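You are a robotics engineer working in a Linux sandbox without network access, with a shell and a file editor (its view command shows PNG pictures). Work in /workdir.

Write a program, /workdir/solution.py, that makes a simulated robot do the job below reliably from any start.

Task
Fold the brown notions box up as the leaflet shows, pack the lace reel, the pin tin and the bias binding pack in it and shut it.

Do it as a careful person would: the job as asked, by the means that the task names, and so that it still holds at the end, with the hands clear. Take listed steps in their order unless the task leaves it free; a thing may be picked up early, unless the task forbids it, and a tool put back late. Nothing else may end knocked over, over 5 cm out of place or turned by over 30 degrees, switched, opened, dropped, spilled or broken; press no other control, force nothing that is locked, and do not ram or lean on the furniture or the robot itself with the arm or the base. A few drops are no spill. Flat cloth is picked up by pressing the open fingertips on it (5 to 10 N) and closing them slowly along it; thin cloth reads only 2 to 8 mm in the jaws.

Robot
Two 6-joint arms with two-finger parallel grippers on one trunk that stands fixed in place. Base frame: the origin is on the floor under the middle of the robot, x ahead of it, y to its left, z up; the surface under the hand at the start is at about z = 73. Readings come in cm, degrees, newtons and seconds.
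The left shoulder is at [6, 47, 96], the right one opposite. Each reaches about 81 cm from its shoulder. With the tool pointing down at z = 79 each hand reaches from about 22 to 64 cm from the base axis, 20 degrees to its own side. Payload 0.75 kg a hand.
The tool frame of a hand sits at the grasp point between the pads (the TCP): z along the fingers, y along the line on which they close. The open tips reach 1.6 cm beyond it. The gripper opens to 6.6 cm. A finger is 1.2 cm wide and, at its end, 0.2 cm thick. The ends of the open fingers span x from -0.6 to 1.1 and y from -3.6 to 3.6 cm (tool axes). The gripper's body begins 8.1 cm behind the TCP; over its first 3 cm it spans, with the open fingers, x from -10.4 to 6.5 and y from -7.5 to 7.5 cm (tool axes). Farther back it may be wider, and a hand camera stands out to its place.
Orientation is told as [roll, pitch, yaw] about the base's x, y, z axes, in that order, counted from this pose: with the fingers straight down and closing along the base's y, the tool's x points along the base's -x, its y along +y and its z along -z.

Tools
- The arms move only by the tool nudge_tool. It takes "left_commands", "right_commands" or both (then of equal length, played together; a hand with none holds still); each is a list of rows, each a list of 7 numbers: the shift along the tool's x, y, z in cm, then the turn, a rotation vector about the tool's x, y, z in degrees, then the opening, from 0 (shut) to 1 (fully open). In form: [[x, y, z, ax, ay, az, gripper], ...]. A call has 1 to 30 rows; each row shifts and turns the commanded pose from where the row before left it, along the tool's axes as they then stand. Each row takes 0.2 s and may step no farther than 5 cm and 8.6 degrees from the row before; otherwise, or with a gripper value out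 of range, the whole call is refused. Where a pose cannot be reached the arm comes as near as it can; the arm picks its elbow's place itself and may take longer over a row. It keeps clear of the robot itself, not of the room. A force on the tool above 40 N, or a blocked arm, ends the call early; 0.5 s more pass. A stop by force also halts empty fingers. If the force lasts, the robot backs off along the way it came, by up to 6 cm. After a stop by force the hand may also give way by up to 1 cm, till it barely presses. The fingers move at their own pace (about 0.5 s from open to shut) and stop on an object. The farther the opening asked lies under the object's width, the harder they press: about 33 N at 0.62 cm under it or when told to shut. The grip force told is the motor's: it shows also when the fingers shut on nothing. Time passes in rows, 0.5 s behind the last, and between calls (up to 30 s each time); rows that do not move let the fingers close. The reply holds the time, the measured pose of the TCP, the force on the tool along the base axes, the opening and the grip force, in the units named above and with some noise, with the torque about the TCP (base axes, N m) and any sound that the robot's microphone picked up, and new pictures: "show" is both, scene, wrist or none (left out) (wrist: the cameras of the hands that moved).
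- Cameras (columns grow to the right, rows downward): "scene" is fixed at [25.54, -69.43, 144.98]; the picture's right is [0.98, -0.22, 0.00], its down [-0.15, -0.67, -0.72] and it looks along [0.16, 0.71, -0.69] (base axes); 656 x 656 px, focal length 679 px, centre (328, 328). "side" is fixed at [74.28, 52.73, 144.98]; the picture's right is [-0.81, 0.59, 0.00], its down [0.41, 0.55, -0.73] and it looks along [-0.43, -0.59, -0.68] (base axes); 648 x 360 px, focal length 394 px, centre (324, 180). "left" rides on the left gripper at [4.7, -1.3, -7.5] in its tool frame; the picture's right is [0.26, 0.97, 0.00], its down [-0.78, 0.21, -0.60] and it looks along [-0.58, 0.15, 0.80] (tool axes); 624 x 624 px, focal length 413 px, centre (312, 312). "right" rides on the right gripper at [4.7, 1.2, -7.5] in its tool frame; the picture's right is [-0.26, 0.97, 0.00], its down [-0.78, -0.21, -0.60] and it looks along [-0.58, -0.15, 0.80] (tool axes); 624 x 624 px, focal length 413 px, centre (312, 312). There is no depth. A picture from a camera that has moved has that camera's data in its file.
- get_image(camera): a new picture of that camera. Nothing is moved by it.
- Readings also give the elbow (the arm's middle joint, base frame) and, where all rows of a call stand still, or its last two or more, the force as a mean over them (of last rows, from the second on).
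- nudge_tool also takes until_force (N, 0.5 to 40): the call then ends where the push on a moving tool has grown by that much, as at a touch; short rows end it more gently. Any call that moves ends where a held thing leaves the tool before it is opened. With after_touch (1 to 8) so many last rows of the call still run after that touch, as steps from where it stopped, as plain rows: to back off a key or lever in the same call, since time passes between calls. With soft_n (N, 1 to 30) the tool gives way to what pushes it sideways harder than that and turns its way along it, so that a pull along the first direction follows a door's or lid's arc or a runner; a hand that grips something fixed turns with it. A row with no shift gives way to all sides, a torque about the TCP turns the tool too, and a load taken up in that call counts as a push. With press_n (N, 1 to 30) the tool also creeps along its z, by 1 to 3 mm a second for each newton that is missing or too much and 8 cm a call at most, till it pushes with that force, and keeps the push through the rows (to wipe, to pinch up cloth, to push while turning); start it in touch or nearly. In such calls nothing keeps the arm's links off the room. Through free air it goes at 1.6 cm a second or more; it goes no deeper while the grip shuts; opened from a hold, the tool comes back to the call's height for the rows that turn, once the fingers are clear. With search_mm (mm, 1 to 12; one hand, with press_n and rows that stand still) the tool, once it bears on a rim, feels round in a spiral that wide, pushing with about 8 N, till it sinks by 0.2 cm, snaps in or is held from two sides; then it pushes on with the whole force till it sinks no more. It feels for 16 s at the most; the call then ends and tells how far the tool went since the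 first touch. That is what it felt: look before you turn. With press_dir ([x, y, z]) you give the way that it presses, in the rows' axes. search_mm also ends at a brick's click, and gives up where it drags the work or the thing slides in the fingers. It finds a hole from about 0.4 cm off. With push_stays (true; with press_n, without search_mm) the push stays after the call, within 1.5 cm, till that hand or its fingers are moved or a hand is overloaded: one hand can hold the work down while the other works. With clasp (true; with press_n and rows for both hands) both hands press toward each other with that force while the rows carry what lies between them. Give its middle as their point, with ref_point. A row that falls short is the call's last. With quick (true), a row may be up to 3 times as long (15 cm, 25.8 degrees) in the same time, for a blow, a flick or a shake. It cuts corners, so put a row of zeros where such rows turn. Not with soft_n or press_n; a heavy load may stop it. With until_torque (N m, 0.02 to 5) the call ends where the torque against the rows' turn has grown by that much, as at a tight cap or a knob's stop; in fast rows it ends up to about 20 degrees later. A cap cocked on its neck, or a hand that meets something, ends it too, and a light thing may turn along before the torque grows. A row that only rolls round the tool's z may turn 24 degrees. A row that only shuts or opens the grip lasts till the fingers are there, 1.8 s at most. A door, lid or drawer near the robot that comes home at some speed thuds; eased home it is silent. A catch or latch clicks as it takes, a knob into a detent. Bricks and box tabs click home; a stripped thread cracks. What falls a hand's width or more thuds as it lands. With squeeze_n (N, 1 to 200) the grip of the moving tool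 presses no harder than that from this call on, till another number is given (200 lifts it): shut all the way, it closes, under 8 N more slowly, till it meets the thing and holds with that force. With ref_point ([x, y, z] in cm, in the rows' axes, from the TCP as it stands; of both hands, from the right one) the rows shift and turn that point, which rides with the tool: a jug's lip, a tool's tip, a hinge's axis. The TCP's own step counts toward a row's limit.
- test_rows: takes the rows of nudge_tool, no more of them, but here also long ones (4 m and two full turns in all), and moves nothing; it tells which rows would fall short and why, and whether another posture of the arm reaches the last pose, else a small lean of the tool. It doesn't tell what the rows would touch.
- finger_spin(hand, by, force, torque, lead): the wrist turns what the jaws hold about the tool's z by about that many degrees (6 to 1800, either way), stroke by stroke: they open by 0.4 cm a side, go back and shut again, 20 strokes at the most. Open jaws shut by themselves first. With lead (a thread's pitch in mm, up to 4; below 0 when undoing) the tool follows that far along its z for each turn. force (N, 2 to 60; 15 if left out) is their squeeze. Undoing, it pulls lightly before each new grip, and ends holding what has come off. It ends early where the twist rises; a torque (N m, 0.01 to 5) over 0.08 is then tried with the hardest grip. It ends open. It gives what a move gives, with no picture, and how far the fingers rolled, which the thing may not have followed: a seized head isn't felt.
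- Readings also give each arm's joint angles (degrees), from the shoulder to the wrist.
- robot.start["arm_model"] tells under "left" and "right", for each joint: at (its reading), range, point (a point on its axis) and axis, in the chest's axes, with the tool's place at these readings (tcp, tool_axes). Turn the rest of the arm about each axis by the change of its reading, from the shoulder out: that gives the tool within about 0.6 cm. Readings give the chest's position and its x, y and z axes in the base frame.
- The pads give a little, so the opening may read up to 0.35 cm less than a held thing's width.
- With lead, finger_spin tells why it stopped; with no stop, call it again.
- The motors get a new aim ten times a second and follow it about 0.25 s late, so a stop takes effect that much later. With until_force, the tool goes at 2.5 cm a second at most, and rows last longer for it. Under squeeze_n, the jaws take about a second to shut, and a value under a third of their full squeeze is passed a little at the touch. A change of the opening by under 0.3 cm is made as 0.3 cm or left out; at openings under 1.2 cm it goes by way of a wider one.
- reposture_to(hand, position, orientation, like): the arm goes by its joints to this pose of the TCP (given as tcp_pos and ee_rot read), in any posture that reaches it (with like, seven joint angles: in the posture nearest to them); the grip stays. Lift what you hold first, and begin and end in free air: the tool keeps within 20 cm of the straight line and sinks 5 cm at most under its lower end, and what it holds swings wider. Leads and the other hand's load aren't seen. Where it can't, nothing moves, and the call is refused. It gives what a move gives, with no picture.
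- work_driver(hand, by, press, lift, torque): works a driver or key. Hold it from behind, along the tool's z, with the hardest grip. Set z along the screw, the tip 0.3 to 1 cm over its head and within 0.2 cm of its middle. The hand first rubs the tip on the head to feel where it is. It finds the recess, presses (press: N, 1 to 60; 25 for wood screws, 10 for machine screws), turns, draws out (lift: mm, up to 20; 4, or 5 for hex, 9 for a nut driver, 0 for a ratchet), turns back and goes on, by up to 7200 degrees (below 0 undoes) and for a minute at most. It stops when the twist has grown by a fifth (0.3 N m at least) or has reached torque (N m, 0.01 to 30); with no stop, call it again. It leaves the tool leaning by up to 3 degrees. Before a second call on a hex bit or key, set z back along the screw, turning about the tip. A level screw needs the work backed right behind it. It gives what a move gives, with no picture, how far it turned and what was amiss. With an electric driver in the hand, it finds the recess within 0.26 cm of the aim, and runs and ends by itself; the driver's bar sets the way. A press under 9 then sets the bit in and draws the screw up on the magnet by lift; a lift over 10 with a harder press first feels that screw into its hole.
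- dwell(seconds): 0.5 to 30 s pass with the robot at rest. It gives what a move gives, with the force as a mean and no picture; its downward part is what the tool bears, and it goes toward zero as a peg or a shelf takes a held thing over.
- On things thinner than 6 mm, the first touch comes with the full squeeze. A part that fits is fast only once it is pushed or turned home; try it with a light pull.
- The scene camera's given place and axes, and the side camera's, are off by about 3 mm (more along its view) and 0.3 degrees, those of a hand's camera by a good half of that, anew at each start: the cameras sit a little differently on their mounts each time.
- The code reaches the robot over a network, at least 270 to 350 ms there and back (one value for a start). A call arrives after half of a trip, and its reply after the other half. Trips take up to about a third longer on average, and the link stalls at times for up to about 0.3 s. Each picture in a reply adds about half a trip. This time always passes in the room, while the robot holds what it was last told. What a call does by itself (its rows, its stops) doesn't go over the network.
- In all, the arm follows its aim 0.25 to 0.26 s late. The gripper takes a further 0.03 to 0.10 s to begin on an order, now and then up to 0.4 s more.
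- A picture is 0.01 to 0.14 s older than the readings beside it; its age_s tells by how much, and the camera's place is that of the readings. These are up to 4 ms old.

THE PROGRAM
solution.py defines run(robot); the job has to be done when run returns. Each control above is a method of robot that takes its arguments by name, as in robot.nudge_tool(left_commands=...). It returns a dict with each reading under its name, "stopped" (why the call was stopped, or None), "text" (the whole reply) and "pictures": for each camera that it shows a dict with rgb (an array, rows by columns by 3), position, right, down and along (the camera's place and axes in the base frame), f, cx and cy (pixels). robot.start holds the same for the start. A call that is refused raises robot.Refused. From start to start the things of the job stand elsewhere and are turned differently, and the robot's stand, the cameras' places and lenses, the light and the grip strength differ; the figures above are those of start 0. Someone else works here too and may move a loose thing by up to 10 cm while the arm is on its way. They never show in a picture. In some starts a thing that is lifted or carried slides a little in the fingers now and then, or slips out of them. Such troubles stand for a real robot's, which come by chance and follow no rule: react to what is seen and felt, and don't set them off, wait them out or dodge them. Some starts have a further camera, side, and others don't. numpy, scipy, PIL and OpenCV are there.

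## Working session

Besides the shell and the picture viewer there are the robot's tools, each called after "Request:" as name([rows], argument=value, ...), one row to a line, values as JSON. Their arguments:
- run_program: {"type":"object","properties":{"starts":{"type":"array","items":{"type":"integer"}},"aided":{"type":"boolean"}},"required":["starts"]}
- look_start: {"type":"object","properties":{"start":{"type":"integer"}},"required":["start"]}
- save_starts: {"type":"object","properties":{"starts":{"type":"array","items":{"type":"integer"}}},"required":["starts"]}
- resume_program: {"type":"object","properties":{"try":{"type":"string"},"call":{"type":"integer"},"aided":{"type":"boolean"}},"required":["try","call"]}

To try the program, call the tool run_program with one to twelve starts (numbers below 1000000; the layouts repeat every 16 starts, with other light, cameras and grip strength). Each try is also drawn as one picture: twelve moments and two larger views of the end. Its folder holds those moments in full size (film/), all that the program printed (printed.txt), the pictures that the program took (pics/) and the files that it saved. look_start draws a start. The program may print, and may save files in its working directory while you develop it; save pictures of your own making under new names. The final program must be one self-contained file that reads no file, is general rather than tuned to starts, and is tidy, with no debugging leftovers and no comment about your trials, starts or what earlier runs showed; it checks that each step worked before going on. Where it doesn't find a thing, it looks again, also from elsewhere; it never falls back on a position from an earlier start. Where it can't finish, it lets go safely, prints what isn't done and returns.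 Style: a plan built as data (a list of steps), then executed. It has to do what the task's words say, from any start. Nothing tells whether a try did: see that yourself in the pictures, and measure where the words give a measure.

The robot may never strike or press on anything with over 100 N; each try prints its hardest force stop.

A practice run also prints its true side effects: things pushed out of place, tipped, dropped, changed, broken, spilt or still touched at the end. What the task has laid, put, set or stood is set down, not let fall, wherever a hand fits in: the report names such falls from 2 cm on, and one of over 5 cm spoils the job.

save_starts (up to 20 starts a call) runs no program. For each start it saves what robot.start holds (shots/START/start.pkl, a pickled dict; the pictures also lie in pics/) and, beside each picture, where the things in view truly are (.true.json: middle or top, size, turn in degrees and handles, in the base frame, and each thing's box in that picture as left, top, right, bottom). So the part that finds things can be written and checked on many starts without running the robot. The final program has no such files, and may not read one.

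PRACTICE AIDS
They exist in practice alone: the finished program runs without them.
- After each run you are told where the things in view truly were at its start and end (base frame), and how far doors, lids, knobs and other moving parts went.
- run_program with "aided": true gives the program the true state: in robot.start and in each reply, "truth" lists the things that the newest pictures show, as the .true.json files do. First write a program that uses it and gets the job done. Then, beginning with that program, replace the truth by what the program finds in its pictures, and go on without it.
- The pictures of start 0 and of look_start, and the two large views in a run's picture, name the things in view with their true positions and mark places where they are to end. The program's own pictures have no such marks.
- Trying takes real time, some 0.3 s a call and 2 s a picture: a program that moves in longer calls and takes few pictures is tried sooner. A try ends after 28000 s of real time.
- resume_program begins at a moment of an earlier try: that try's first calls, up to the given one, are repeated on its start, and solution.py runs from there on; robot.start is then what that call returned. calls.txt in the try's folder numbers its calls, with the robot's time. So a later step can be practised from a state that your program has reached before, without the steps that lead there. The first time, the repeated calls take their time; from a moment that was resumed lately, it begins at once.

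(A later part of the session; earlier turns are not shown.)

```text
truly, parts that move: brown notions box left side turns from 90 (shut) to 0 (open) degrees: 0 at the start, 0 to 145.3 on the way, 89.4 at the end; brown notions box left front ear turns from 90 (shut) to 0 (open) degrees: -0 at the start, -16.8 to 151.7 on the way, 89.6 at the end; brown notions box left back ear turns from 90 (shut) to 0 (open) degrees: 0 at the start, -16.9 to 158.6 on the way, 89.6 at the end; brown notions box front wall turns from 90 (shut) to 0 (open) degrees: -0 at the start, -0 to 90.6 on the way, 89.4 at the end; brown notions box lid flap turns from 90 (shut) to 0 (open) degrees: 0 at the start, 0 to 114.9 on the way, 87.9 at the end; brown notions box wall top turns from 90 (shut) to 0 (open) degrees: -0 at the start, -0 to 93.6 on the way, 91.1 at the end; brown notions box back wall turns from 90 (shut) to 0 (open) degrees: -0 at the start, -1.4 to 90.5 on the way, 89.9 at the end; brown notions box inner wall turns from 90 (shut) to 0 (open) degrees: 0 at the start, -0.1 to 110.5 on the way, 88.1 at the end
The box is folded, packed and shut.

start 1011: the program ran to its end; ended at 1054 s after 507 calls; force stops 0; side effects: none; picture: runs/132_start1011/film.png
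truly, at the start (base frame, cm): brown notions box middle [42.3, 0.1, 73.1], turned -2.0 degrees; lace reel middle [53.2, 36.7, 73.9], turned 54.0 degrees; brown notions box inside top [42.3, 0.3, 73.3], turned -2.0 degrees; pin tin middle [48.4, -30.0, 73.9], turned 89.0 degrees; bias binding pack middle [32.4, 40.1, 73.8], turned 142.0 degrees; brown notions box lid flap middle [43.4, 26.6, 73.1], turned to 0.0 degrees (shut 90.0, open 0.0); brown notions box lid middle [43.1, 18.2, 73.1], turned to -0.0 degrees (shut 90.0, open 0.0); brown notions box left lid wing middle [33.1, 18.9, 73.1], turned to 0.0 degrees (shut 90.0, open 0.0); brown notions box right lid wing middle [53.1, 18.1, 73.1], turned to 0.0 degrees (shut 90.0, open 0.0); brown notions box back wall middle [42.7, 9.4, 73.1], turned to -0.0 degrees (shut 90.0, open 0.0); brown notions box left back ear middle [31.7, 9.8, 73.1], turned to 0.0 degrees (shut 90.0, open 0.0); brown notions box left front ear middle [30.9, -8.9, 73.1], turned to -0.0 degrees (shut 90.0, open 0.0); brown notions box left side middle [31.3, 0.6, 73.1], turned to 0.0 degrees (shut 90.0, open 0.0); brown notions box right back ear middle [53.8, 8.9, 73.1], turned to 0.0 degrees (shut 90.0, open 0.0); brown notions box front wall middle [41.9, -9.2, 73.1], turned to -0.0 degrees (shut 90.0, open 0.0); brown notions box wall top middle [41.8, -11.9, 73.1], turned to -0.0 degrees (shut 90.0, open 0.0)
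truly, at the end (base frame, cm): brown notions box middle [37.5, -0.5, 73.1], turned -1.0 degrees; lace reel middle [33.8, -3.0, 74.2], turned -25.0 degrees; pin tin middle [40.7, -2.5, 74.2], turned 153.0 degrees; bias binding pack middle [37.4, 2.9, 74.1], turned -2.0 degrees; button bowl middle [49.0, -57.0, 87.4], turned 0.0 degrees; brown notions box wall top middle [37.4, -7.1, 78.0], turned to 90.3 degrees (shut 90.0, open 0.0); brown notions box left back ear middle [31.7, 6.2, 75.6], turned to 89.5 degrees (shut 90.0, open 0.0); brown notions box front wall middle [37.4, -7.4, 75.6], turned to 89.4 degrees (shut 90.0, open 0.0); brown notions box back wall middle [37.7, 6.4, 75.6], turned to 88.9 degrees (shut 90.0, open 0.0); brown notions box inner wall middle [37.4, -6.7, 75.6], turned to 88.8 degrees (shut 90.0, open 0.0); brown notions box lid flap middle [37.4, -6.3, 75.6], turned to 87.1 degrees (shut 90.0, open 0.0); brown notions box right front ear middle [43.1, -7.2, 75.6], turned to 89.6 degrees (shut 90.0, open 0.0); brown notions box right back ear middle [43.6, 6.0, 75.6], turned to 89.5 degrees (shut 90.0, open 0.0); brown notions box lid middle [37.5, 0.1, 77.7], turned to 92.9 degrees (shut 90.0, open 0.0); brown notions box left lid wing middle [29.3, 0.0, 75.9], turned to 88.8 degrees (shut 90.0, open 0.0); folded red blouse middle [46.8, 61.5, 75.7], turned -89.0 degrees
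truly, parts that move: brown notions box lid flap turns from 90 (shut) to 0 (open) degrees: 0 at the start, 0 to 116.2 on the way, 87.1 at the end; brown notions box lid turns from 90 (shut) to 0 (open) degrees: -0 at the start, -0.8 to 92.9 on the way, 92.9 at the end; brown notions box left lid wing turns from 90 (shut) to 0 (open) degrees: 0 at the start, 0 to 166.3 on the way, 88.8 at the end; brown notions box right lid wing turns from 90 (shut) to 0 (open) degrees: 0 at the start, 0 to 160.2 on the way, 90.3 at the end; brown notions box back wall turns from 90 (shut) to 0 (open) degrees: -0 at the start, -2.2 to 90.6 on the way, 88.9 at the end; brown notions box left back ear turns from 90 (shut) to 0 (open) degrees: 0 at the start, -16.8 to 156.6 on the way, 89.5 at the end; brown notions box left front ear turns from 90 (shut) to 0 (open) degrees: -0 at the start, -16.6 to 151.7 on the way, 89.6 at the end; brown notions box left side turns from 90 (shut) to 0 (open) degrees: 0 at the start, 0 to 145.2 on the way, 89.4 at the end
get the pin tin out of the way: the pin tin is not properly in the hand
The box is folded, packed and shut.

start 1012: the program ran to its end; ended at 1003 s after 476 calls; force stops 0; side effects: none; picture: runs/132_start1012/film.png
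truly, at the start (base frame, cm): brown notions box middle [48.4, -3.0, 73.1], turned 1.0 degrees; lace reel middle [45.0, 33.9, 73.9], turned 116.0 degrees; brown notions box inside top [48.4, -2.8, 73.3], turned 1.0 degrees; pin tin middle [53.8, -30.1, 73.9], turned 74.0 degrees; bias binding pack middle [66.1, 18.0, 73.8], turned 149.0 degrees; brown notions box left lid wing middle [38.0, 15.2, 73.1], turned to 0.0 degrees (shut 90.0, open 0.0); brown notions box lid flap middle [47.8, 23.5, 73.1], turned to 0.0 degrees (shut 90.0, open 0.0); brown notions box lid middle [48.0, 15.1, 73.1], turned to -0.0 degrees (shut 90.0, open 0.0); brown notions box left back ear middle [37.2, 6.0, 73.1], turned to 0.0 degrees (shut 90.0, open 0.0); brown notions box left front ear middle [37.6, -12.7, 73.1], turned to -0.0 degrees (shut 90.0, open 0.0); brown notions box left side middle [37.4, -3.2, 73.1], turned to 0.0 degrees (shut 90.0, open 0.0); brown notions box back wall middle [48.2, 6.3, 73.1], turned to -0.0 degrees (shut 90.0, open 0.0); brown notions box right lid wing middle [58.0, 15.7, 73.1], turned to 0.0 degrees (shut 90.0, open 0.0); brown notions box front wall middle [48.7, -12.3, 73.1], turned to -0.0 degrees (shut 90.0, open 0.0); brown notions box wall top middle [48.7, -15.0, 73.1], turned to -0.0 degrees (shut 90.0, open 0.0); brown notions box inner wall middle [48.8, -17.7, 73.1], turned to 0.0 degrees (shut 90.0, open 0.0)
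truly, at the end (base frame, cm): brown notions box middle [38.1, 0.2, 73.1], turned 1.0 degrees; lace reel middle [34.6, -2.4, 74.2], turned 46.0 degrees; pin tin middle [41.0, -1.5, 74.2], turned 146.0 degrees; bias binding pack middle [38.8, 3.7, 74.1], turned 180.0 degrees; folded red blouse middle [46.8, 51.5, 75.7], turned -89.0 degrees; brown notions box wall top middle [38.2, -6.4, 77.9], turned to 90.9 degrees (shut 90.0, open 0.0); folded red blouse middle [47.5, 50.7, 73.9], turned -91.0 degrees; brown notions box front wall middle [38.2, -6.7, 75.6], turned to 89.4 degrees (shut 90.0, open 0.0); brown notions box left back ear middle [32.1, 6.8, 75.6], turned to 89.5 degrees (shut 90.0, open 0.0); brown notions box inner wall middle [38.2, -6.0, 75.6], turned to 88.3 degrees (shut 90.0, open 0.0); brown notions box back wall middle [38.0, 7.2, 75.6], turned to 89.2 degrees (shut 90.0, open 0.0); brown notions box lid flap middle [38.2, -5.6, 75.5], turned to 86.9 degrees (shut 90.0, open 0.0); brown notions box right back ear middle [44.0, 6.9, 75.6], turned to 89.5 degrees (shut 90.0, open 0.0); brown notions box lid middle [38.1, 0.8, 77.7], turned to 93.1 degrees (shut 90.0, open 0.0); brown notions box left side middle [29.4, 0.2, 75.6], turned to 89.5 degrees (shut 90.0, open 0.0); brown notions box left lid wing middle [29.8, 0.5, 75.9], turned to 87.8 degrees (shut 90.0, open 0.0)
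truly, parts that move: brown notions box left lid wing turns from 90 (shut) to 0 (open) degrees: 0 at the start, 0 to 162.3 on the way, 87.8 at the end; brown notions box lid flap turns from 90 (shut) to 0 (open) degrees: 0 at the start, 0 to 114.6 on the way, 86.9 at the end; brown notions box lid turns from 90 (shut) to 0 (open) degrees: -0 at the start, -0.6 to 93.1 on the way, 93.1 at the end; brown notions box left back ear turns from 90 (shut) to 0 (open) degrees: 0 at the start, -16 to 154.9 on the way, 89.5 at the end; brown notions box left front ear turns from 90 (shut) to 0 (open) degrees: -0 at the start, -15.8 to 151 on the way, 89.6 at the end; brown notions box left side turns from 90 (shut) to 0 (open) degrees: 0 at the start, 0 to 144.8 on the way, 89.5 at the end; brown notions box back wall turns from 90 (shut) to 0 (open) degrees: -0 at the start, -2.3 to 90.5 on the way, 89.2 at the end; brown notions box right lid wing turns from 90 (shut) to 0 (open) degrees: 0 at the start, 0 to 162.8 on the way, 88.9 at the end
The box is folded, packed and shut.

start 1013: the program ran to its end; ended at 1160 s after 540 calls; force stops 0; side effects: none; picture: runs/132_start1013/film.png
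truly, at the start (base frame, cm): brown notions box middle [43.2, -3.2, 73.1], turned -21.0 degrees; lace reel middle [71.1, 22.8, 73.9], turned 151.0 degrees; brown notions box inside top [43.3, -3.0, 73.3], turned -21.0 degrees; pin tin middle [35.5, -29.9, 73.9], turned 60.0 degrees; bias binding pack middle [41.3, 30.1, 73.8], turned -95.0 degrees; brown notions box inner wall middle [37.9, -17.0, 73.1], turned to 0.0 degrees (shut 90.0, open 0.0); brown notions box wall top middle [38.9, -14.5, 73.1], turned to -0.0 degrees (shut 90.0, open 0.0); brown notions box front wall middle [39.9, -11.9, 73.1], turned to -0.0 degrees (shut 90.0, open 0.0); brown notions box left front ear middle [29.5, -8.1, 73.1], turned to -0.0 degrees (shut 90.0, open 0.0); brown notions box right front ear middle [50.1, -16.0, 73.1], turned to -0.0 degrees (shut 90.0, open 0.0); brown notions box left side middle [32.9, 0.8, 73.1], turned to 0.0 degrees (shut 90.0, open 0.0); brown notions box right side middle [53.6, -7.2, 73.1], turned to 0.0 degrees (shut 90.0, open 0.0); brown notions box left lid wing middle [40.5, 17.6, 73.1], turned to 0.0 degrees (shut 90.0, open 0.0); brown notions box back wall middle [46.6, 5.5, 73.1], turned to -0.0 degrees (shut 90.0, open 0.0); brown notions box left back ear middle [36.2, 9.4, 73.1], turned to 0.0 degrees (shut 90.0, open 0.0); brown notions box right back ear middle [56.9, 1.5, 73.1], turned to 0.0 degrees (shut 90.0, open 0.0)
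truly, at the end (base frame, cm): brown notions box middle [37.8, -0.6, 73.1], turned 0.0 degrees; lace reel middle [34.3, -3.2, 74.2], turned 82.0 degrees; brown notions box inside top [37.8, -0.4, 73.3], turned 0.0 degrees; pin tin middle [40.9, -2.3, 74.2], turned 120.0 degrees; bias binding pack middle [38.6, 2.7, 74.1], turned 0.0 degrees; folded red blouse middle [46.8, 51.5, 75.7], turned -89.0 degrees; brown notions box wall top middle [37.9, -7.2, 77.9], turned to 93.8 degrees (shut 90.0, open 0.0); folded red blouse middle [47.5, 50.7, 73.9], turned -91.0 degrees; brown notions box left back ear middle [31.8, 6.0, 75.6], turned to 89.4 degrees (shut 90.0, open 0.0); brown notions box back wall middle [37.8, 6.4, 75.6], turned to 87.5 degrees (shut 90.0, open 0.0); brown notions box inner wall middle [37.9, -6.8, 75.5], turned to 85.3 degrees (shut 90.0, open 0.0); brown notions box lid flap middle [37.9, -6.4, 75.5], turned to 85.2 degrees (shut 90.0, open 0.0); brown notions box right front ear middle [43.6, -7.1, 75.6], turned to 89.6 degrees (shut 90.0, open 0.0); brown notions box right back ear middle [43.7, 6.0, 75.6], turned to 89.4 degrees (shut 90.0, open 0.0); brown notions box lid middle [37.8, 0.1, 77.7], turned to 94.5 degrees (shut 90.0, open 0.0); brown notions box left lid wing middle [29.7, -0.2, 75.9], turned to 94.0 degrees (shut 90.0, open 0.0)
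truly, parts that move: brown notions box inner wall turns from 90 (shut) to 0 (open) degrees: 0 at the start, -0.1 to 109.7 on the way, 85.3 at the end; brown notions box wall top turns from 90 (shut) to 0 (open) degrees: -0 at the start, -0 to 93.8 on the way, 93.8 at the end; brown notions box front wall turns from 90 (shut) to 0 (open) degrees: -0 at the start, -0 to 90.5 on the way, 89.4 at the end; brown notions box left front ear turns from 90 (shut) to 0 (open) degrees: -0 at the start, -17.1 to 151.3 on the way, 89.6 at the end; brown notions box right front ear turns from 90 (shut) to 0 (open) degrees: -0 at the start, -12.8 to 151 on the way, 89.6 at the end; brown notions box left side turns from 90 (shut) to 0 (open) degrees: 0 at the start, 0 to 145.6 on the way, 89.7 at the end; brown notions box right side turns from 90 (shut) to 0 (open) degrees: 0 at the start, 0 to 143.7 on the way, 89.7 at the end; brown notions box left lid wing turns from 90 (shut) to 0 (open) degrees: 0 at the start, 0 to 164.6 on the way, 94 at the end
pack the bias binding pack: the bias binding pack is not properly in the hand
The box is folded, packed and shut.

start 1014: the program ran to its end; ended at 1028 s after 498 calls; force stops 0; side effects: none; picture: runs/132_start1014/film.png
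truly, at the start (base frame, cm): brown notions box middle [43.5, -15.4, 73.1], turned 163.0 degrees; lace reel middle [55.2, 22.4, 73.9], turned -66.0 degrees; brown notions box inside top [43.5, -15.5, 73.3], turned 163.0 degrees; pin tin middle [37.2, -50.7, 73.9], turned 96.0 degrees; bias binding pack middle [44.5, 16.5, 73.8], turned 170.0 degrees; brown notions box right front ear middle [35.6, -3.1, 73.1], turned to -0.0 degrees (shut 90.0, open 0.0); brown notions box lid middle [38.4, -32.7, 73.1], turned to -0.0 degrees (shut 90.0, open 0.0); brown notions box back wall middle [40.9, -24.3, 73.1], turned to -0.0 degrees (shut 90.0, open 0.0); brown notions box right lid wing middle [28.7, -30.2, 73.1], turned to 0.0 degrees (shut 90.0, open 0.0); brown notions box inner wall middle [47.7, -1.2, 73.1], turned to -0.0 degrees (shut 90.0, open 0.0); brown notions box wall top middle [47.0, -3.8, 73.1], turned to -0.0 degrees (shut 90.0, open 0.0); brown notions box right back ear middle [30.3, -21.1, 73.1], turned to 0.0 degrees (shut 90.0, open 0.0); brown notions box front wall middle [46.2, -6.4, 73.1], turned to -0.0 degrees (shut 90.0, open 0.0); brown notions box right side middle [32.9, -12.2, 73.1], turned to 0.0 degrees (shut 90.0, open 0.0); brown notions box lid flap middle [36.0, -40.7, 73.1], turned to 0.0 degrees (shut 90.0, open 0.0); brown notions box left lid wing middle [47.9, -35.9, 73.1], turned to 0.0 degrees (shut 90.0, open 0.0)
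truly, at the end (base frame, cm): brown notions box middle [38.1, 1.0, 73.1], turned -179.0 degrees; lace reel middle [41.5, 2.7, 74.2], turned -130.0 degrees; brown notions box inside top [38.1, 0.8, 73.3], turned -179.0 degrees; bias binding pack middle [38.9, -2.3, 74.1], turned -178.0 degrees; folded red blouse middle [46.8, 40.6, 75.7], turned -89.0 degrees; folded red blouse middle [47.5, 40.7, 73.9], turned -91.0 degrees; brown notions box wall top middle [38.0, 7.6, 77.9], turned to 91.1 degrees (shut 90.0, open 0.0); brown notions box right front ear middle [32.2, 7.5, 75.6], turned to 89.6 degrees (shut 90.0, open 0.0); brown notions box front wall middle [38.0, 7.9, 75.6], turned to 89.4 degrees (shut 90.0, open 0.0); brown notions box right back ear middle [32.3, -5.7, 75.6], turned to 89.5 degrees (shut 90.0, open 0.0); brown notions box inner wall middle [38.0, 7.2, 75.6], turned to 88.0 degrees (shut 90.0, open 0.0); brown notions box back wall middle [38.3, -6.0, 75.6], turned to 88.2 degrees (shut 90.0, open 0.0); brown notions box lid flap middle [38.0, 6.8, 75.5], turned to 85.9 degrees (shut 90.0, open 0.0); brown notions box left front ear middle [43.7, 7.7, 75.6], turned to 89.6 degrees (shut 90.0, open 0.0); brown notions box left back ear middle [44.3, -5.4, 75.6], turned to 89.5 degrees (shut 90.0, open 0.0); brown notions box lid middle [38.2, 0.4, 77.7], turned to 93.9 degrees (shut 90.0, open 0.0)
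truly, parts that move: brown notions box right front ear turns from 90 (shut) to 0 (open) degrees: -0 at the start, -14.7 to 151.3 on the way, 89.6 at the end; brown notions box lid turns from 90 (shut) to 0 (open) degrees: -0 at the start, -1 to 93.9 on the way, 93.9 at the end; brown notions box back wall turns from 90 (shut) to 0 (open) degrees: -0 at the start, -1.7 to 90.8 on the way, 88.2 at the end; brown notions box right lid wing turns from 90 (shut) to 0 (open) degrees: 0 at the start, 0 to 163.9 on the way, 95.9 at the end; brown notions box inner wall turns from 90 (shut) to 0 (open) degrees: -0 at the start, -0 to 110.4 on the way, 88 at the end; brown notions box wall top turns from 90 (shut) to 0 (open) degrees: -0 at the start, -0 to 91.1 on the way, 91.1 at the end; brown notions box right back ear turns from 90 (shut) to 0 (open) degrees: 0 at the start, -14.9 to 155.8 on the way, 89.5 at the end; brown notions box front wall turns from 90 (shut) to 0 (open) degrees: -0 at the start, -0.2 to 90.6 on the way, 89.4 at the end
The box is folded, packed and shut.

start 1015: the program ran to its end; ended at 1025 s after 465 calls; force stops 0; side effects: none; picture: runs/132_start1015/film.png
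truly, at the start (base frame, cm): brown notions box middle [41.9, -4.5, 73.1], turned -12.0 degrees; lace reel middle [34.7, 40.8, 73.9], turned -155.0 degrees; brown notions box inside top [41.9, -4.3, 73.3], turned -12.0 degrees; pin tin middle [58.4, -31.6, 73.9], turned -61.0 degrees; bias binding pack middle [51.3, 33.9, 73.8], turned -93.0 degrees; brown notions box left side middle [31.1, -2.1, 73.1], turned to -0.0 degrees (shut 90.0, open 0.0); brown notions box left front ear middle [29.0, -11.4, 73.1], turned to -0.0 degrees (shut 90.0, open 0.0); brown notions box left lid wing middle [36.1, 15.7, 73.1], turned to 0.0 degrees (shut 90.0, open 0.0); brown notions box left back ear middle [33.1, 6.9, 73.1], turned to 0.0 degrees (shut 90.0, open 0.0); brown notions box front wall middle [39.9, -13.6, 73.1], turned to -0.0 degrees (shut 90.0, open 0.0); brown notions box wall top middle [39.3, -16.3, 73.1], turned to -0.0 degrees (shut 90.0, open 0.0); brown notions box lid middle [45.8, 13.2, 73.1], turned to -0.0 degrees (shut 90.0, open 0.0); brown notions box inner wall middle [38.7, -18.9, 73.1], turned to 0.0 degrees (shut 90.0, open 0.0); brown notions box back wall middle [43.9, 4.6, 73.1], turned to -0.0 degrees (shut 90.0, open 0.0); brown notions box lid flap middle [47.6, 21.4, 73.1], turned to 0.0 degrees (shut 90.0, open 0.0); brown notions box right side middle [52.7, -6.9, 73.1], turned to 0.0 degrees (shut 90.0, open 0.0)
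truly, at the end (base frame, cm): brown notions box middle [38.4, 0.1, 73.1], turned 0.0 degrees; lace reel middle [34.9, -2.1, 74.2], turned 127.0 degrees; brown notions box inside top [38.4, 0.3, 73.3], turned 0.0 degrees; pin tin middle [41.4, -1.6, 74.2], turned 12.0 degrees; bias binding pack middle [38.8, 3.7, 74.1], turned 0.0 degrees; button middle [47.2, -55.7, 85.0], turned 100.0 degrees; button middle [49.7, -54.9, 85.0], turned 50.0 degrees; button bowl middle [49.0, -57.0, 87.4], turned 0.0 degrees; button middle [47.2, -58.3, 85.0], turned 150.0 degrees; brown notions box wall top middle [38.3, -6.5, 77.9], turned to 91.1 degrees (shut 90.0, open 0.0); brown notions box left front ear middle [32.6, -6.5, 75.6], turned to 89.6 degrees (shut 90.0, open 0.0); button middle [51.2, -57.0, 85.0], turned 0.0 degrees; brown notions box left back ear middle [32.5, 6.7, 75.6], turned to 89.5 degrees (shut 90.0, open 0.0); brown notions box front wall middle [38.3, -6.9, 75.6], turned to 89.4 degrees (shut 90.0, open 0.0); button middle [49.7, -59.1, 85.0], turned -160.0 degrees; brown notions box inner wall middle [38.3, -6.1, 75.6], turned to 88.1 degrees (shut 90.0, open 0.0)
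truly, parts that move: brown notions box left side turns from 90 (shut) to 0 (open) degrees: -0 at the start, -0 to 145 on the way, 89.5 at the end; brown notions box left front ear turns from 90 (shut) to 0 (open) degrees: -0 at the start, -16.2 to 151.9 on the way, 89.6 at the end; brown notions box left lid wing turns from 90 (shut) to 0 (open) degrees: 0 at the start, 0 to 159.3 on the way, 90.6 at the end; brown notions box left back ear turns from 90 (shut) to 0 (open) degrees: 0 at the start, -16.4 to 157.2 on the way, 89.5 at the end; brown notions box front wall turns from 90 (shut) to 0 (open) degrees: -0 at the start, -0 to 90.5 on the way, 89.4 at the end; brown notions box wall top turns from 90 (shut) to 0 (open) degrees: -0 at the start, -0 to 91.1 on the way, 91.1 at the end; brown notions box lid turns from 90 (shut) to 0 (open) degrees: -0 at the start, -0.8 to 93.6 on the way, 93.6 at the end; brown notions box inner wall turns from 90 (shut) to 0 (open) degrees: 0 at the start, -0.1 to 110.4 on the way, 88.1 at the end
The box is folded, packed and shut.

start 1016: the program ran to its end; ended at 1071 s after 511 calls; force stops 0; side effects: none; picture: runs/132_start1016/film.png
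truly, at the start (base frame, cm): brown notions box middle [40.9, -8.2, 73.1], turned 7.0 degrees; lace reel middle [34.2, 34.7, 73.9], turned 25.0 degrees; brown notions box inside top [40.9, -8.0, 73.3], turned 7.0 degrees; pin tin middle [48.9, -34.1, 73.9], turned 13.0 degrees; bias binding pack middle [34.2, 26.2, 73.8], turned 152.0 degrees; brown notions box lid flap middle [37.7, 18.1, 73.1], turned to 0.0 degrees (shut 90.0, open 0.0); brown notions box left lid wing middle [28.8, 8.9, 73.1], turned to 0.0 degrees (shut 90.0, open 0.0); brown notions box lid middle [38.7, 9.8, 73.1], turned to -0.0 degrees (shut 90.0, open 0.0); brown notions box left side middle [29.9, -9.5, 73.1], turned to 0.0 degrees (shut 90.0, open 0.0); brown notions box left front ear middle [31.1, -19.0, 73.1], turned to -0.0 degrees (shut 90.0, open 0.0); brown notions box front wall middle [42.1, -17.5, 73.1], turned to -0.0 degrees (shut 90.0, open 0.0); brown notions box left back ear middle [28.8, -0.3, 73.1], turned to 0.0 degrees (shut 90.0, open 0.0); brown notions box back wall middle [39.8, 1.1, 73.1], turned to -0.0 degrees (shut 90.0, open 0.0); brown notions box wall top middle [42.4, -20.2, 73.1], turned to -0.0 degrees (shut 90.0, open 0.0); brown notions box right lid wing middle [48.6, 11.3, 73.1], turned to 0.0 degrees (shut 90.0, open 0.0); brown notions box inner wall middle [42.7, -22.8, 73.1], turned to 0.0 degrees (shut 90.0, open 0.0)
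truly, at the end (base frame, cm): brown notions box middle [38.1, -0.6, 73.1], turned 0.0 degrees; lace reel middle [34.4, -3.0, 74.2], turned -62.0 degrees; brown notions box inside top [38.1, -0.5, 73.3], turned 0.0 degrees; pin tin middle [41.2, -2.4, 74.2], turned 93.0 degrees; bias binding pack middle [38.2, 3.0, 74.1], turned 180.0 degrees; button bowl middle [44.0, -62.0, 87.4], turned 0.0 degrees; brown notions box wall top middle [38.0, -7.2, 78.0], turned to 89.7 degrees (shut 90.0, open 0.0); folded red blouse middle [41.8, 56.5, 75.7], turned -89.0 degrees; brown notions box front wall middle [38.0, -7.6, 75.6], turned to 89.4 degrees (shut 90.0, open 0.0); folded red blouse middle [42.5, 55.7, 73.9], turned -91.0 degrees; brown notions box left back ear middle [32.2, 6.0, 75.6], turned to 89.4 degrees (shut 90.0, open 0.0); brown notions box inner wall middle [38.0, -6.9, 75.6], turned to 89.5 degrees (shut 90.0, open 0.0); brown notions box lid flap middle [38.0, -6.4, 76.0], turned to 86.9 degrees (shut 90.0, open 0.0); brown notions box back wall middle [38.2, 6.4, 75.6], turned to 87.4 degrees (shut 90.0, open 0.0); brown notions box right back ear middle [44.1, 5.9, 75.6], turned to 89.4 degrees (shut 90.0, open 0.0); brown notions box lid middle [38.1, 0.1, 77.9], turned to 92.7 degrees (shut 90.0, open 0.0)
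truly, parts that move: brown notions box lid flap turns from 90 (shut) to 0 (open) degrees: 0 at the start, 0 to 115.7 on the way, 86.9 at the end; brown notions box left lid wing turns from 90 (shut) to 0 (open) degrees: 0 at the start, 0 to 170.1 on the way, 92.1 at the end; brown notions box lid turns from 90 (shut) to 0 (open) degrees: -0 at the start, -1.1 to 92.7 on the way, 92.7 at the end; brown notions box left side turns from 90 (shut) to 0 (open) degrees: 0 at the start, 0 to 145.2 on the way, 89.4 at the end; brown notions box left front ear turns from 90 (shut) to 0 (open) degrees: -0 at the start, -16.6 to 151.7 on the way, 89.6 at the end; brown notions box front wall turns from 90 (shut) to 0 (open) degrees: -0 at the start, -0 to 90.6 on the way, 89.4 at the end; brown notions box left back ear turns from 90 (shut) to 0 (open) degrees: 0 at the start, -16.7 to 157.2 on the way, 89.4 at the end; brown notions box back wall turns from 90 (shut) to 0 (open) degrees: -0 at the start, -1.6 to 90.7 on the way, 87.4 at the end
pack the pin tin: the pin tin is not properly in the hand
The box is folded, packed and shut.

start 1017: the program ran to its end; ended at 1108 s after 514 calls; force stops 0; side effects: none; picture: runs/132_start1017/film.png
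truly, at the start (base frame, cm): brown notions box middle [44.6, -11.6, 73.1], turned 3.0 degrees; lace reel middle [44.2, 34.4, 73.9], turned -4.0 degrees; brown notions box inside top [44.6, -11.4, 73.3], turned 3.0 degrees; pin tin middle [34.6, -34.6, 73.9], turned 95.0 degrees; bias binding pack middle [32.8, 25.2, 73.8], turned -43.0 degrees; brown notions box front wall middle [45.0, -20.9, 73.1], turned to -0.0 degrees (shut 90.0, open 0.0); brown notions box wall top middle [45.1, -23.6, 73.1], turned to -0.0 degrees (shut 90.0, open 0.0); brown notions box inner wall middle [45.3, -26.3, 73.1], turned to 0.0 degrees (shut 90.0, open 0.0); brown notions box left front ear middle [34.0, -21.6, 73.1], turned to -0.0 degrees (shut 90.0, open 0.0); brown notions box right front ear middle [56.1, -20.6, 73.1], turned to -0.0 degrees (shut 90.0, open 0.0); brown notions box left side middle [33.5, -12.1, 73.1], turned to 0.0 degrees (shut 90.0, open 0.0); brown notions box right side middle [55.6, -11.1, 73.1], turned to 0.0 degrees (shut 90.0, open 0.0); brown notions box back wall middle [44.2, -2.3, 73.1], turned to -0.0 degrees (shut 90.0, open 0.0); brown notions box left lid wing middle [33.8, 6.4, 73.1], turned to 0.0 degrees (shut 90.0, open 0.0); brown notions box left back ear middle [33.1, -2.8, 73.1], turned to 0.0 degrees (shut 90.0, open 0.0); brown notions box right back ear middle [55.2, -1.8, 73.1], turned to 0.0 degrees (shut 90.0, open 0.0)
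truly, at the end (base frame, cm): brown notions box middle [38.3, -0.5, 73.1], turned -2.0 degrees; lace reel middle [34.5, -2.8, 74.2], turned -80.0 degrees; brown notions box inside top [38.3, -0.4, 73.3], turned -2.0 degrees; pin tin middle [41.6, -2.5, 74.2], turned 161.0 degrees; bias binding pack middle [39.0, 3.1, 74.1], turned -2.0 degrees; folded red blouse middle [46.8, 51.5, 75.7], turned -89.0 degrees; brown notions box wall top middle [38.1, -7.1, 78.0], turned to 90.2 degrees (shut 90.0, open 0.0); folded red blouse middle [47.5, 50.7, 73.9], turned -91.0 degrees; brown notions box left back ear middle [32.5, 6.3, 75.6], turned to 89.4 degrees (shut 90.0, open 0.0); brown notions box front wall middle [38.0, -7.5, 75.6], turned to 89.4 degrees (shut 90.0, open 0.0); brown notions box inner wall middle [38.1, -6.7, 75.6], turned to 89.0 degrees (shut 90.0, open 0.0); brown notions box back wall middle [38.5, 6.5, 75.6], turned to 87.3 degrees (shut 90.0, open 0.0); brown notions box lid flap middle [38.1, -6.3, 76.0], turned to 87.1 degrees (shut 90.0, open 0.0); brown notions box right back ear middle [44.4, 5.9, 75.6], turned to 89.4 degrees (shut 90.0, open 0.0); button middle [47.2, -65.7, 85.0], turned 100.0 degrees; brown notions box lid middle [38.3, 0.2, 78.0], turned to 92.5 degrees (shut 90.0, open 0.0)
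truly, parts that move: brown notions box front wall turns from 90 (shut) to 0 (open) degrees: -0 at the start, -0 to 90.6 on the way, 89.4 at the end; brown notions box wall top turns from 90 (shut) to 0 (open) degrees: -0 at the start, -0 to 90.3 on the way, 90.2 at the end; brown notions box inner wall turns from 90 (shut) to 0 (open) degrees: 0 at the start, 0 to 110.1 on the way, 89 at the end; brown notions box left front ear turns from 90 (shut) to 0 (open) degrees: -0 at the start, -15.8 to 151.7 on the way, 89.6 at the end; brown notions box right front ear turns from 90 (shut) to 0 (open) degrees: -0 at the start, -12.7 to 151 on the way, 89.6 at the end; brown notions box left side turns from 90 (shut) to 0 (open) degrees: 0 at the start, 0 to 144.9 on the way, 89.4 at the end; brown notions box right side turns from 90 (shut) to 0 (open) degrees: 0 at the start, 0 to 143.6 on the way, 89.4 at the end; brown notions box back wall turns from 90 (shut) to 0 (open) degrees: -0 at the start, -1 to 90.6 on the way, 87.3 at the end
pack the lace reel: the lace reel is not properly in the hand
The box is folded, packed and shut.
```

```bash
cd /workdir && md5sum solution.py final_v1.py && wc -l solution.py && ls runs | tail -12 && ls runs/132_start1009 && ls runs/132_start1009/pics | tail -20 && cat runs/132_start1009/printed.txt | tail -30
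```

```text
026e3247049e5f284a5b224a50866347  solution.py
026e3247049e5f284a5b224a50866347  final_v1.py
2408 solution.py
131_start98
131_start99
132_start1008
132_start1009
132_start1010
132_start1011
132_start1012
132_start1013
132_start1014
132_start1015
132_start1016
132_start1017
calls.txt
film
film.png
pics
printed.txt
solution.py
442_right.json
442_right.png
447_left.json
447_left.png
458_left.json
458_left.png
462_right.json
462_right.png
474_right.json
474_right.png
478_left.json
478_left.png
489_left.json
489_left.png
493_left.json
493_left.png
497_right.json
497_right.png
520_right.json
520_right.png
The box is folded, packed and shut.
```

View /workdir/runs/132_start1009/film.png

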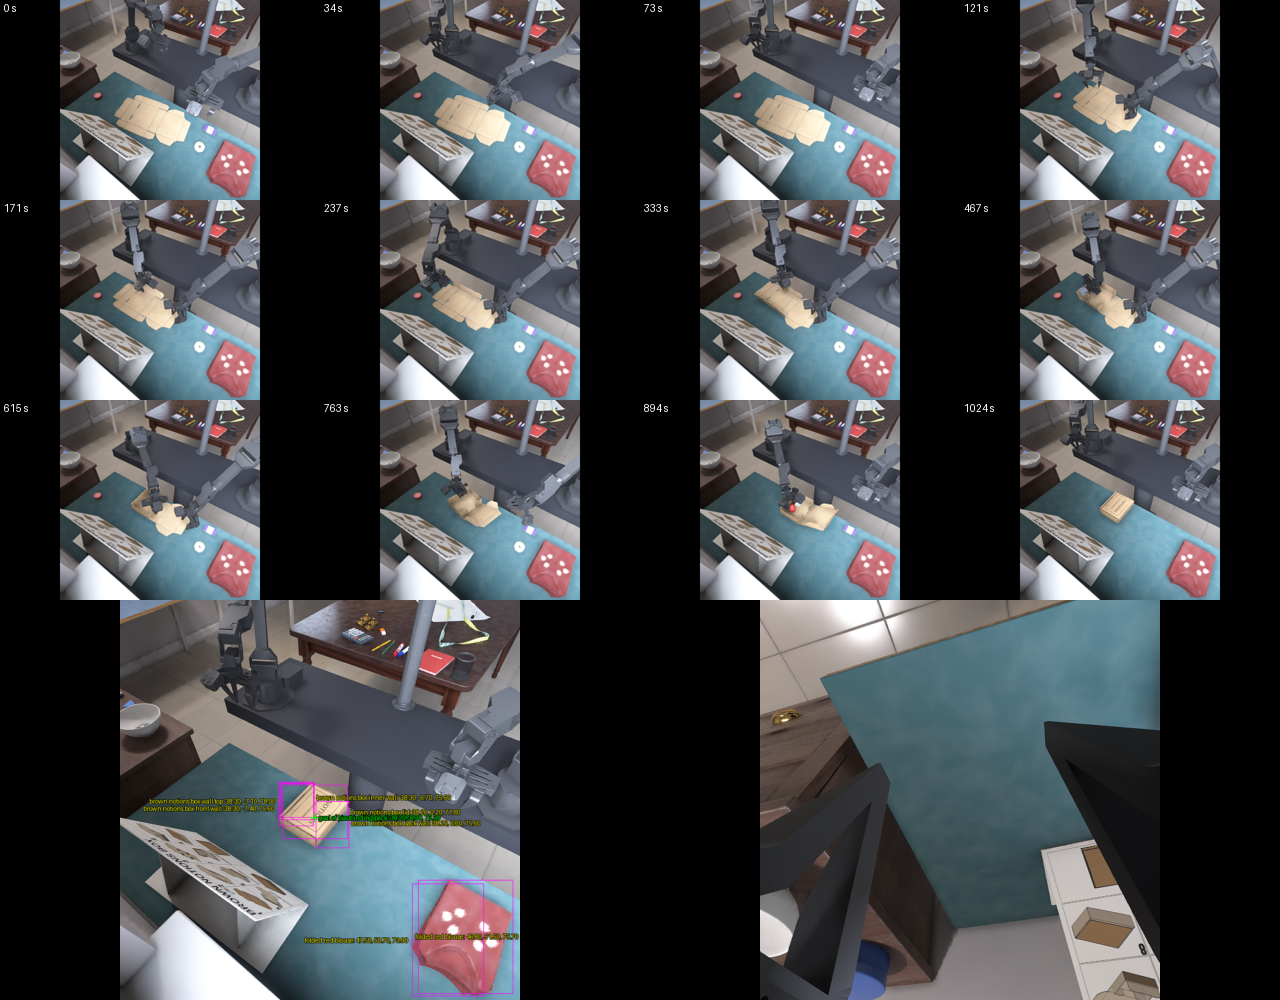

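```bash
cd /workdir && cat sheet.py; for s in 1009 1014 1015; do echo == $s; ls runs/132_start$s/pics/*.png | xargs -n1 basename | tr '\n' ' '; echo; done
```

```text
import sys,glob,cv2,numpy as np
from PIL import Image
# sheet.py run pattern cols size [from to]
run,pat,cols,sz=sys.argv[1],sys.argv[2],int(sys.argv[3]),int(sys.argv[4])
d=glob.glob(f'/workdir/runs/{int(run):03d}_*')[0] if run.isdigit() else run
fs=sorted(f for p in pat.split(',') for f in glob.glob(f'{d}/pics/*{p}*.png'))
if len(sys.argv)>5: fs=[f for f in fs if int(sys.argv[5])<=int(f.split('/')[-1].split('_')[0])<=int(sys.argv[6])]
ims=[]
for f in fs:
    a=np.array(Image.open(f).convert('RGB')); k=sz/max(a.shape[:2]); a=cv2.resize(a,None,fx=k,fy=k,interpolation=cv2.INTER_AREA)
    o=np.zeros((sz,sz,3),np.uint8); o[:a.shape[0],:a.shape[1]]=a[:sz,:sz]; cv2.putText(o,f.split('/')[-1][:-4],(3,14),0,.5,(255,255,0),1); ims.append(o)
while len(ims)%cols: ims.append(ims[0]*0)
Image.fromarray(np.vstack([np.hstack(ims[i:i+cols]) for i in range(0,len(ims),cols)])).save('/workdir/tmp/s.png')
== 1009
000_left.png 000_right.png 000_scene.png 000_side.png 006_scene.png 007_side.png 009_left.png 012_left.png 014_left.png 017_left.png 019_left.png 022_left.png 024_left.png 027_left.png 032_right.png 035_right.png 037_right.png 040_right.png 042_right.png 045_right.png 047_right.png 050_right.png 058_left.png 060_right.png 063_left.png 065_right.png 066_scene.png 067_side.png 072_left.png 091_right.png 108_right.png 116_right.png 133_right.png 146_right.png 154_right.png 163_right.png 166_right.png 182_right.png 194_right.png 202_right.png 211_right.png 219_right.png 226_right.png 234_right.png 241_right.png 243_right.png 258_right.png 270_right.png 282_right.png 291_right.png 298_right.png 304_right.png 318_left.png 333_right.png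 350_right.png 355_right.png 357_right.png 371_left.png 379_left.png 390_left.png 402_left.png 411_left.png 426_left.png 434_left.png 442_right.png 447_left.png 458_left.png 462_right.png 474_right.png 478_left.png 489_left.png 493_left.png 497_right.png 520_right.png 
== 1014
000_left.png 000_right.png 000_scene.png 000_side.png 006_scene.png 007_side.png 009_left.png 012_left.png 015_left.png 017_left.png 020_left.png 022_left.png 025_left.png 027_left.png 032_right.png 035_right.png 037_right.png 040_right.png 042_right.png 045_right.png 047_right.png 050_right.png 058_left.png 060_right.png 063_left.png 065_right.png 066_scene.png 067_side.png 072_left.png 086_left.png 089_left.png 103_left.png 105_right.png 122_left.png 139_left.png 147_left.png 163_left.png 176_left.png 184_left.png 199_left.png 213_left.png 215_left.png 231_left.png 244_left.png 251_left.png 260_left.png 268_left.png 275_left.png 283_left.png 291_left.png 293_left.png 309_left.png 321_left.png 329_left.png 337_left.png 343_left.png 357_right.png 371_left.png 389_left.png 394_left.png 396_left.png 410_right.png 418_right.png 432_right.png 440_right.png 455_right.png 464_right.png 472_left.png 475_left.png 487_left.png 491_right.png 502_right.png 506_left.png 518_left.png 522_right.png 526_left.png 549_left.png 
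== 1015
000_left.png 000_right.png 000_scene.png 000_side.png 006_scene.png 007_side.png 009_left.png 012_left.png 014_left.png 017_left.png 019_left.png 022_left.png 024_left.png 027_left.png 032_right.png 035_right.png 037_right.png 040_right.png 042_right.png 045_right.png 047_right.png 050_right.png 058_left.png 060_right.png 063_left.png 066_right.png 067_scene.png 068_side.png 074_left.png 088_left.png 091_left.png 108_right.png 126_right.png 136_right.png 154_right.png 167_right.png 175_right.png 184_right.png 186_right.png 202_right.png 214_right.png 222_right.png 231_right.png 239_right.png 246_right.png 254_right.png 262_right.png 264_right.png 279_right.png 291_right.png 300_right.png 307_right.png 313_right.png 327_left.png 340_right.png 358_right.png 363_right.png 365_right.png 379_left.png 387_left.png 401_left.png 410_left.png 422_left.png 430_left.png 439_right.png 443_left.png 454_left.png 459_right.png 470_right.png 474_left.png 486_left.png 489_left.png 493_right.png 516_right.png 
```

```bash
cd /workdir && python3 - <<'E'
import numpy as np, cv2
from PIL import Image
sel={'1009':['458_left','478_left','489_left','493_left','520_right'],
     '1014':['487_left','506_left','518_left','526_left','549_left'],
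     '1015':['454_left','474_left','486_left','489_left','516_right']}
rows=[]
for s,l in sel.items():
    r=[]
    for n in l:
        a=np.array(Image.open(f'runs/132_start{s}/pics/{n}.png').convert('RGB'))
        a=cv2.resize(a,(330,330),interpolation=cv2.INTER_AREA)
        cv2.putText(a,s+' '+n,(3,14),0,.5,(255,255,0),1)
        r.append(a)
    rows.append(np.hstack(r))
Image.fromarray(np.vstack(rows)).save('tmp/inbox132.png')
E
```

```text
(no output)
```

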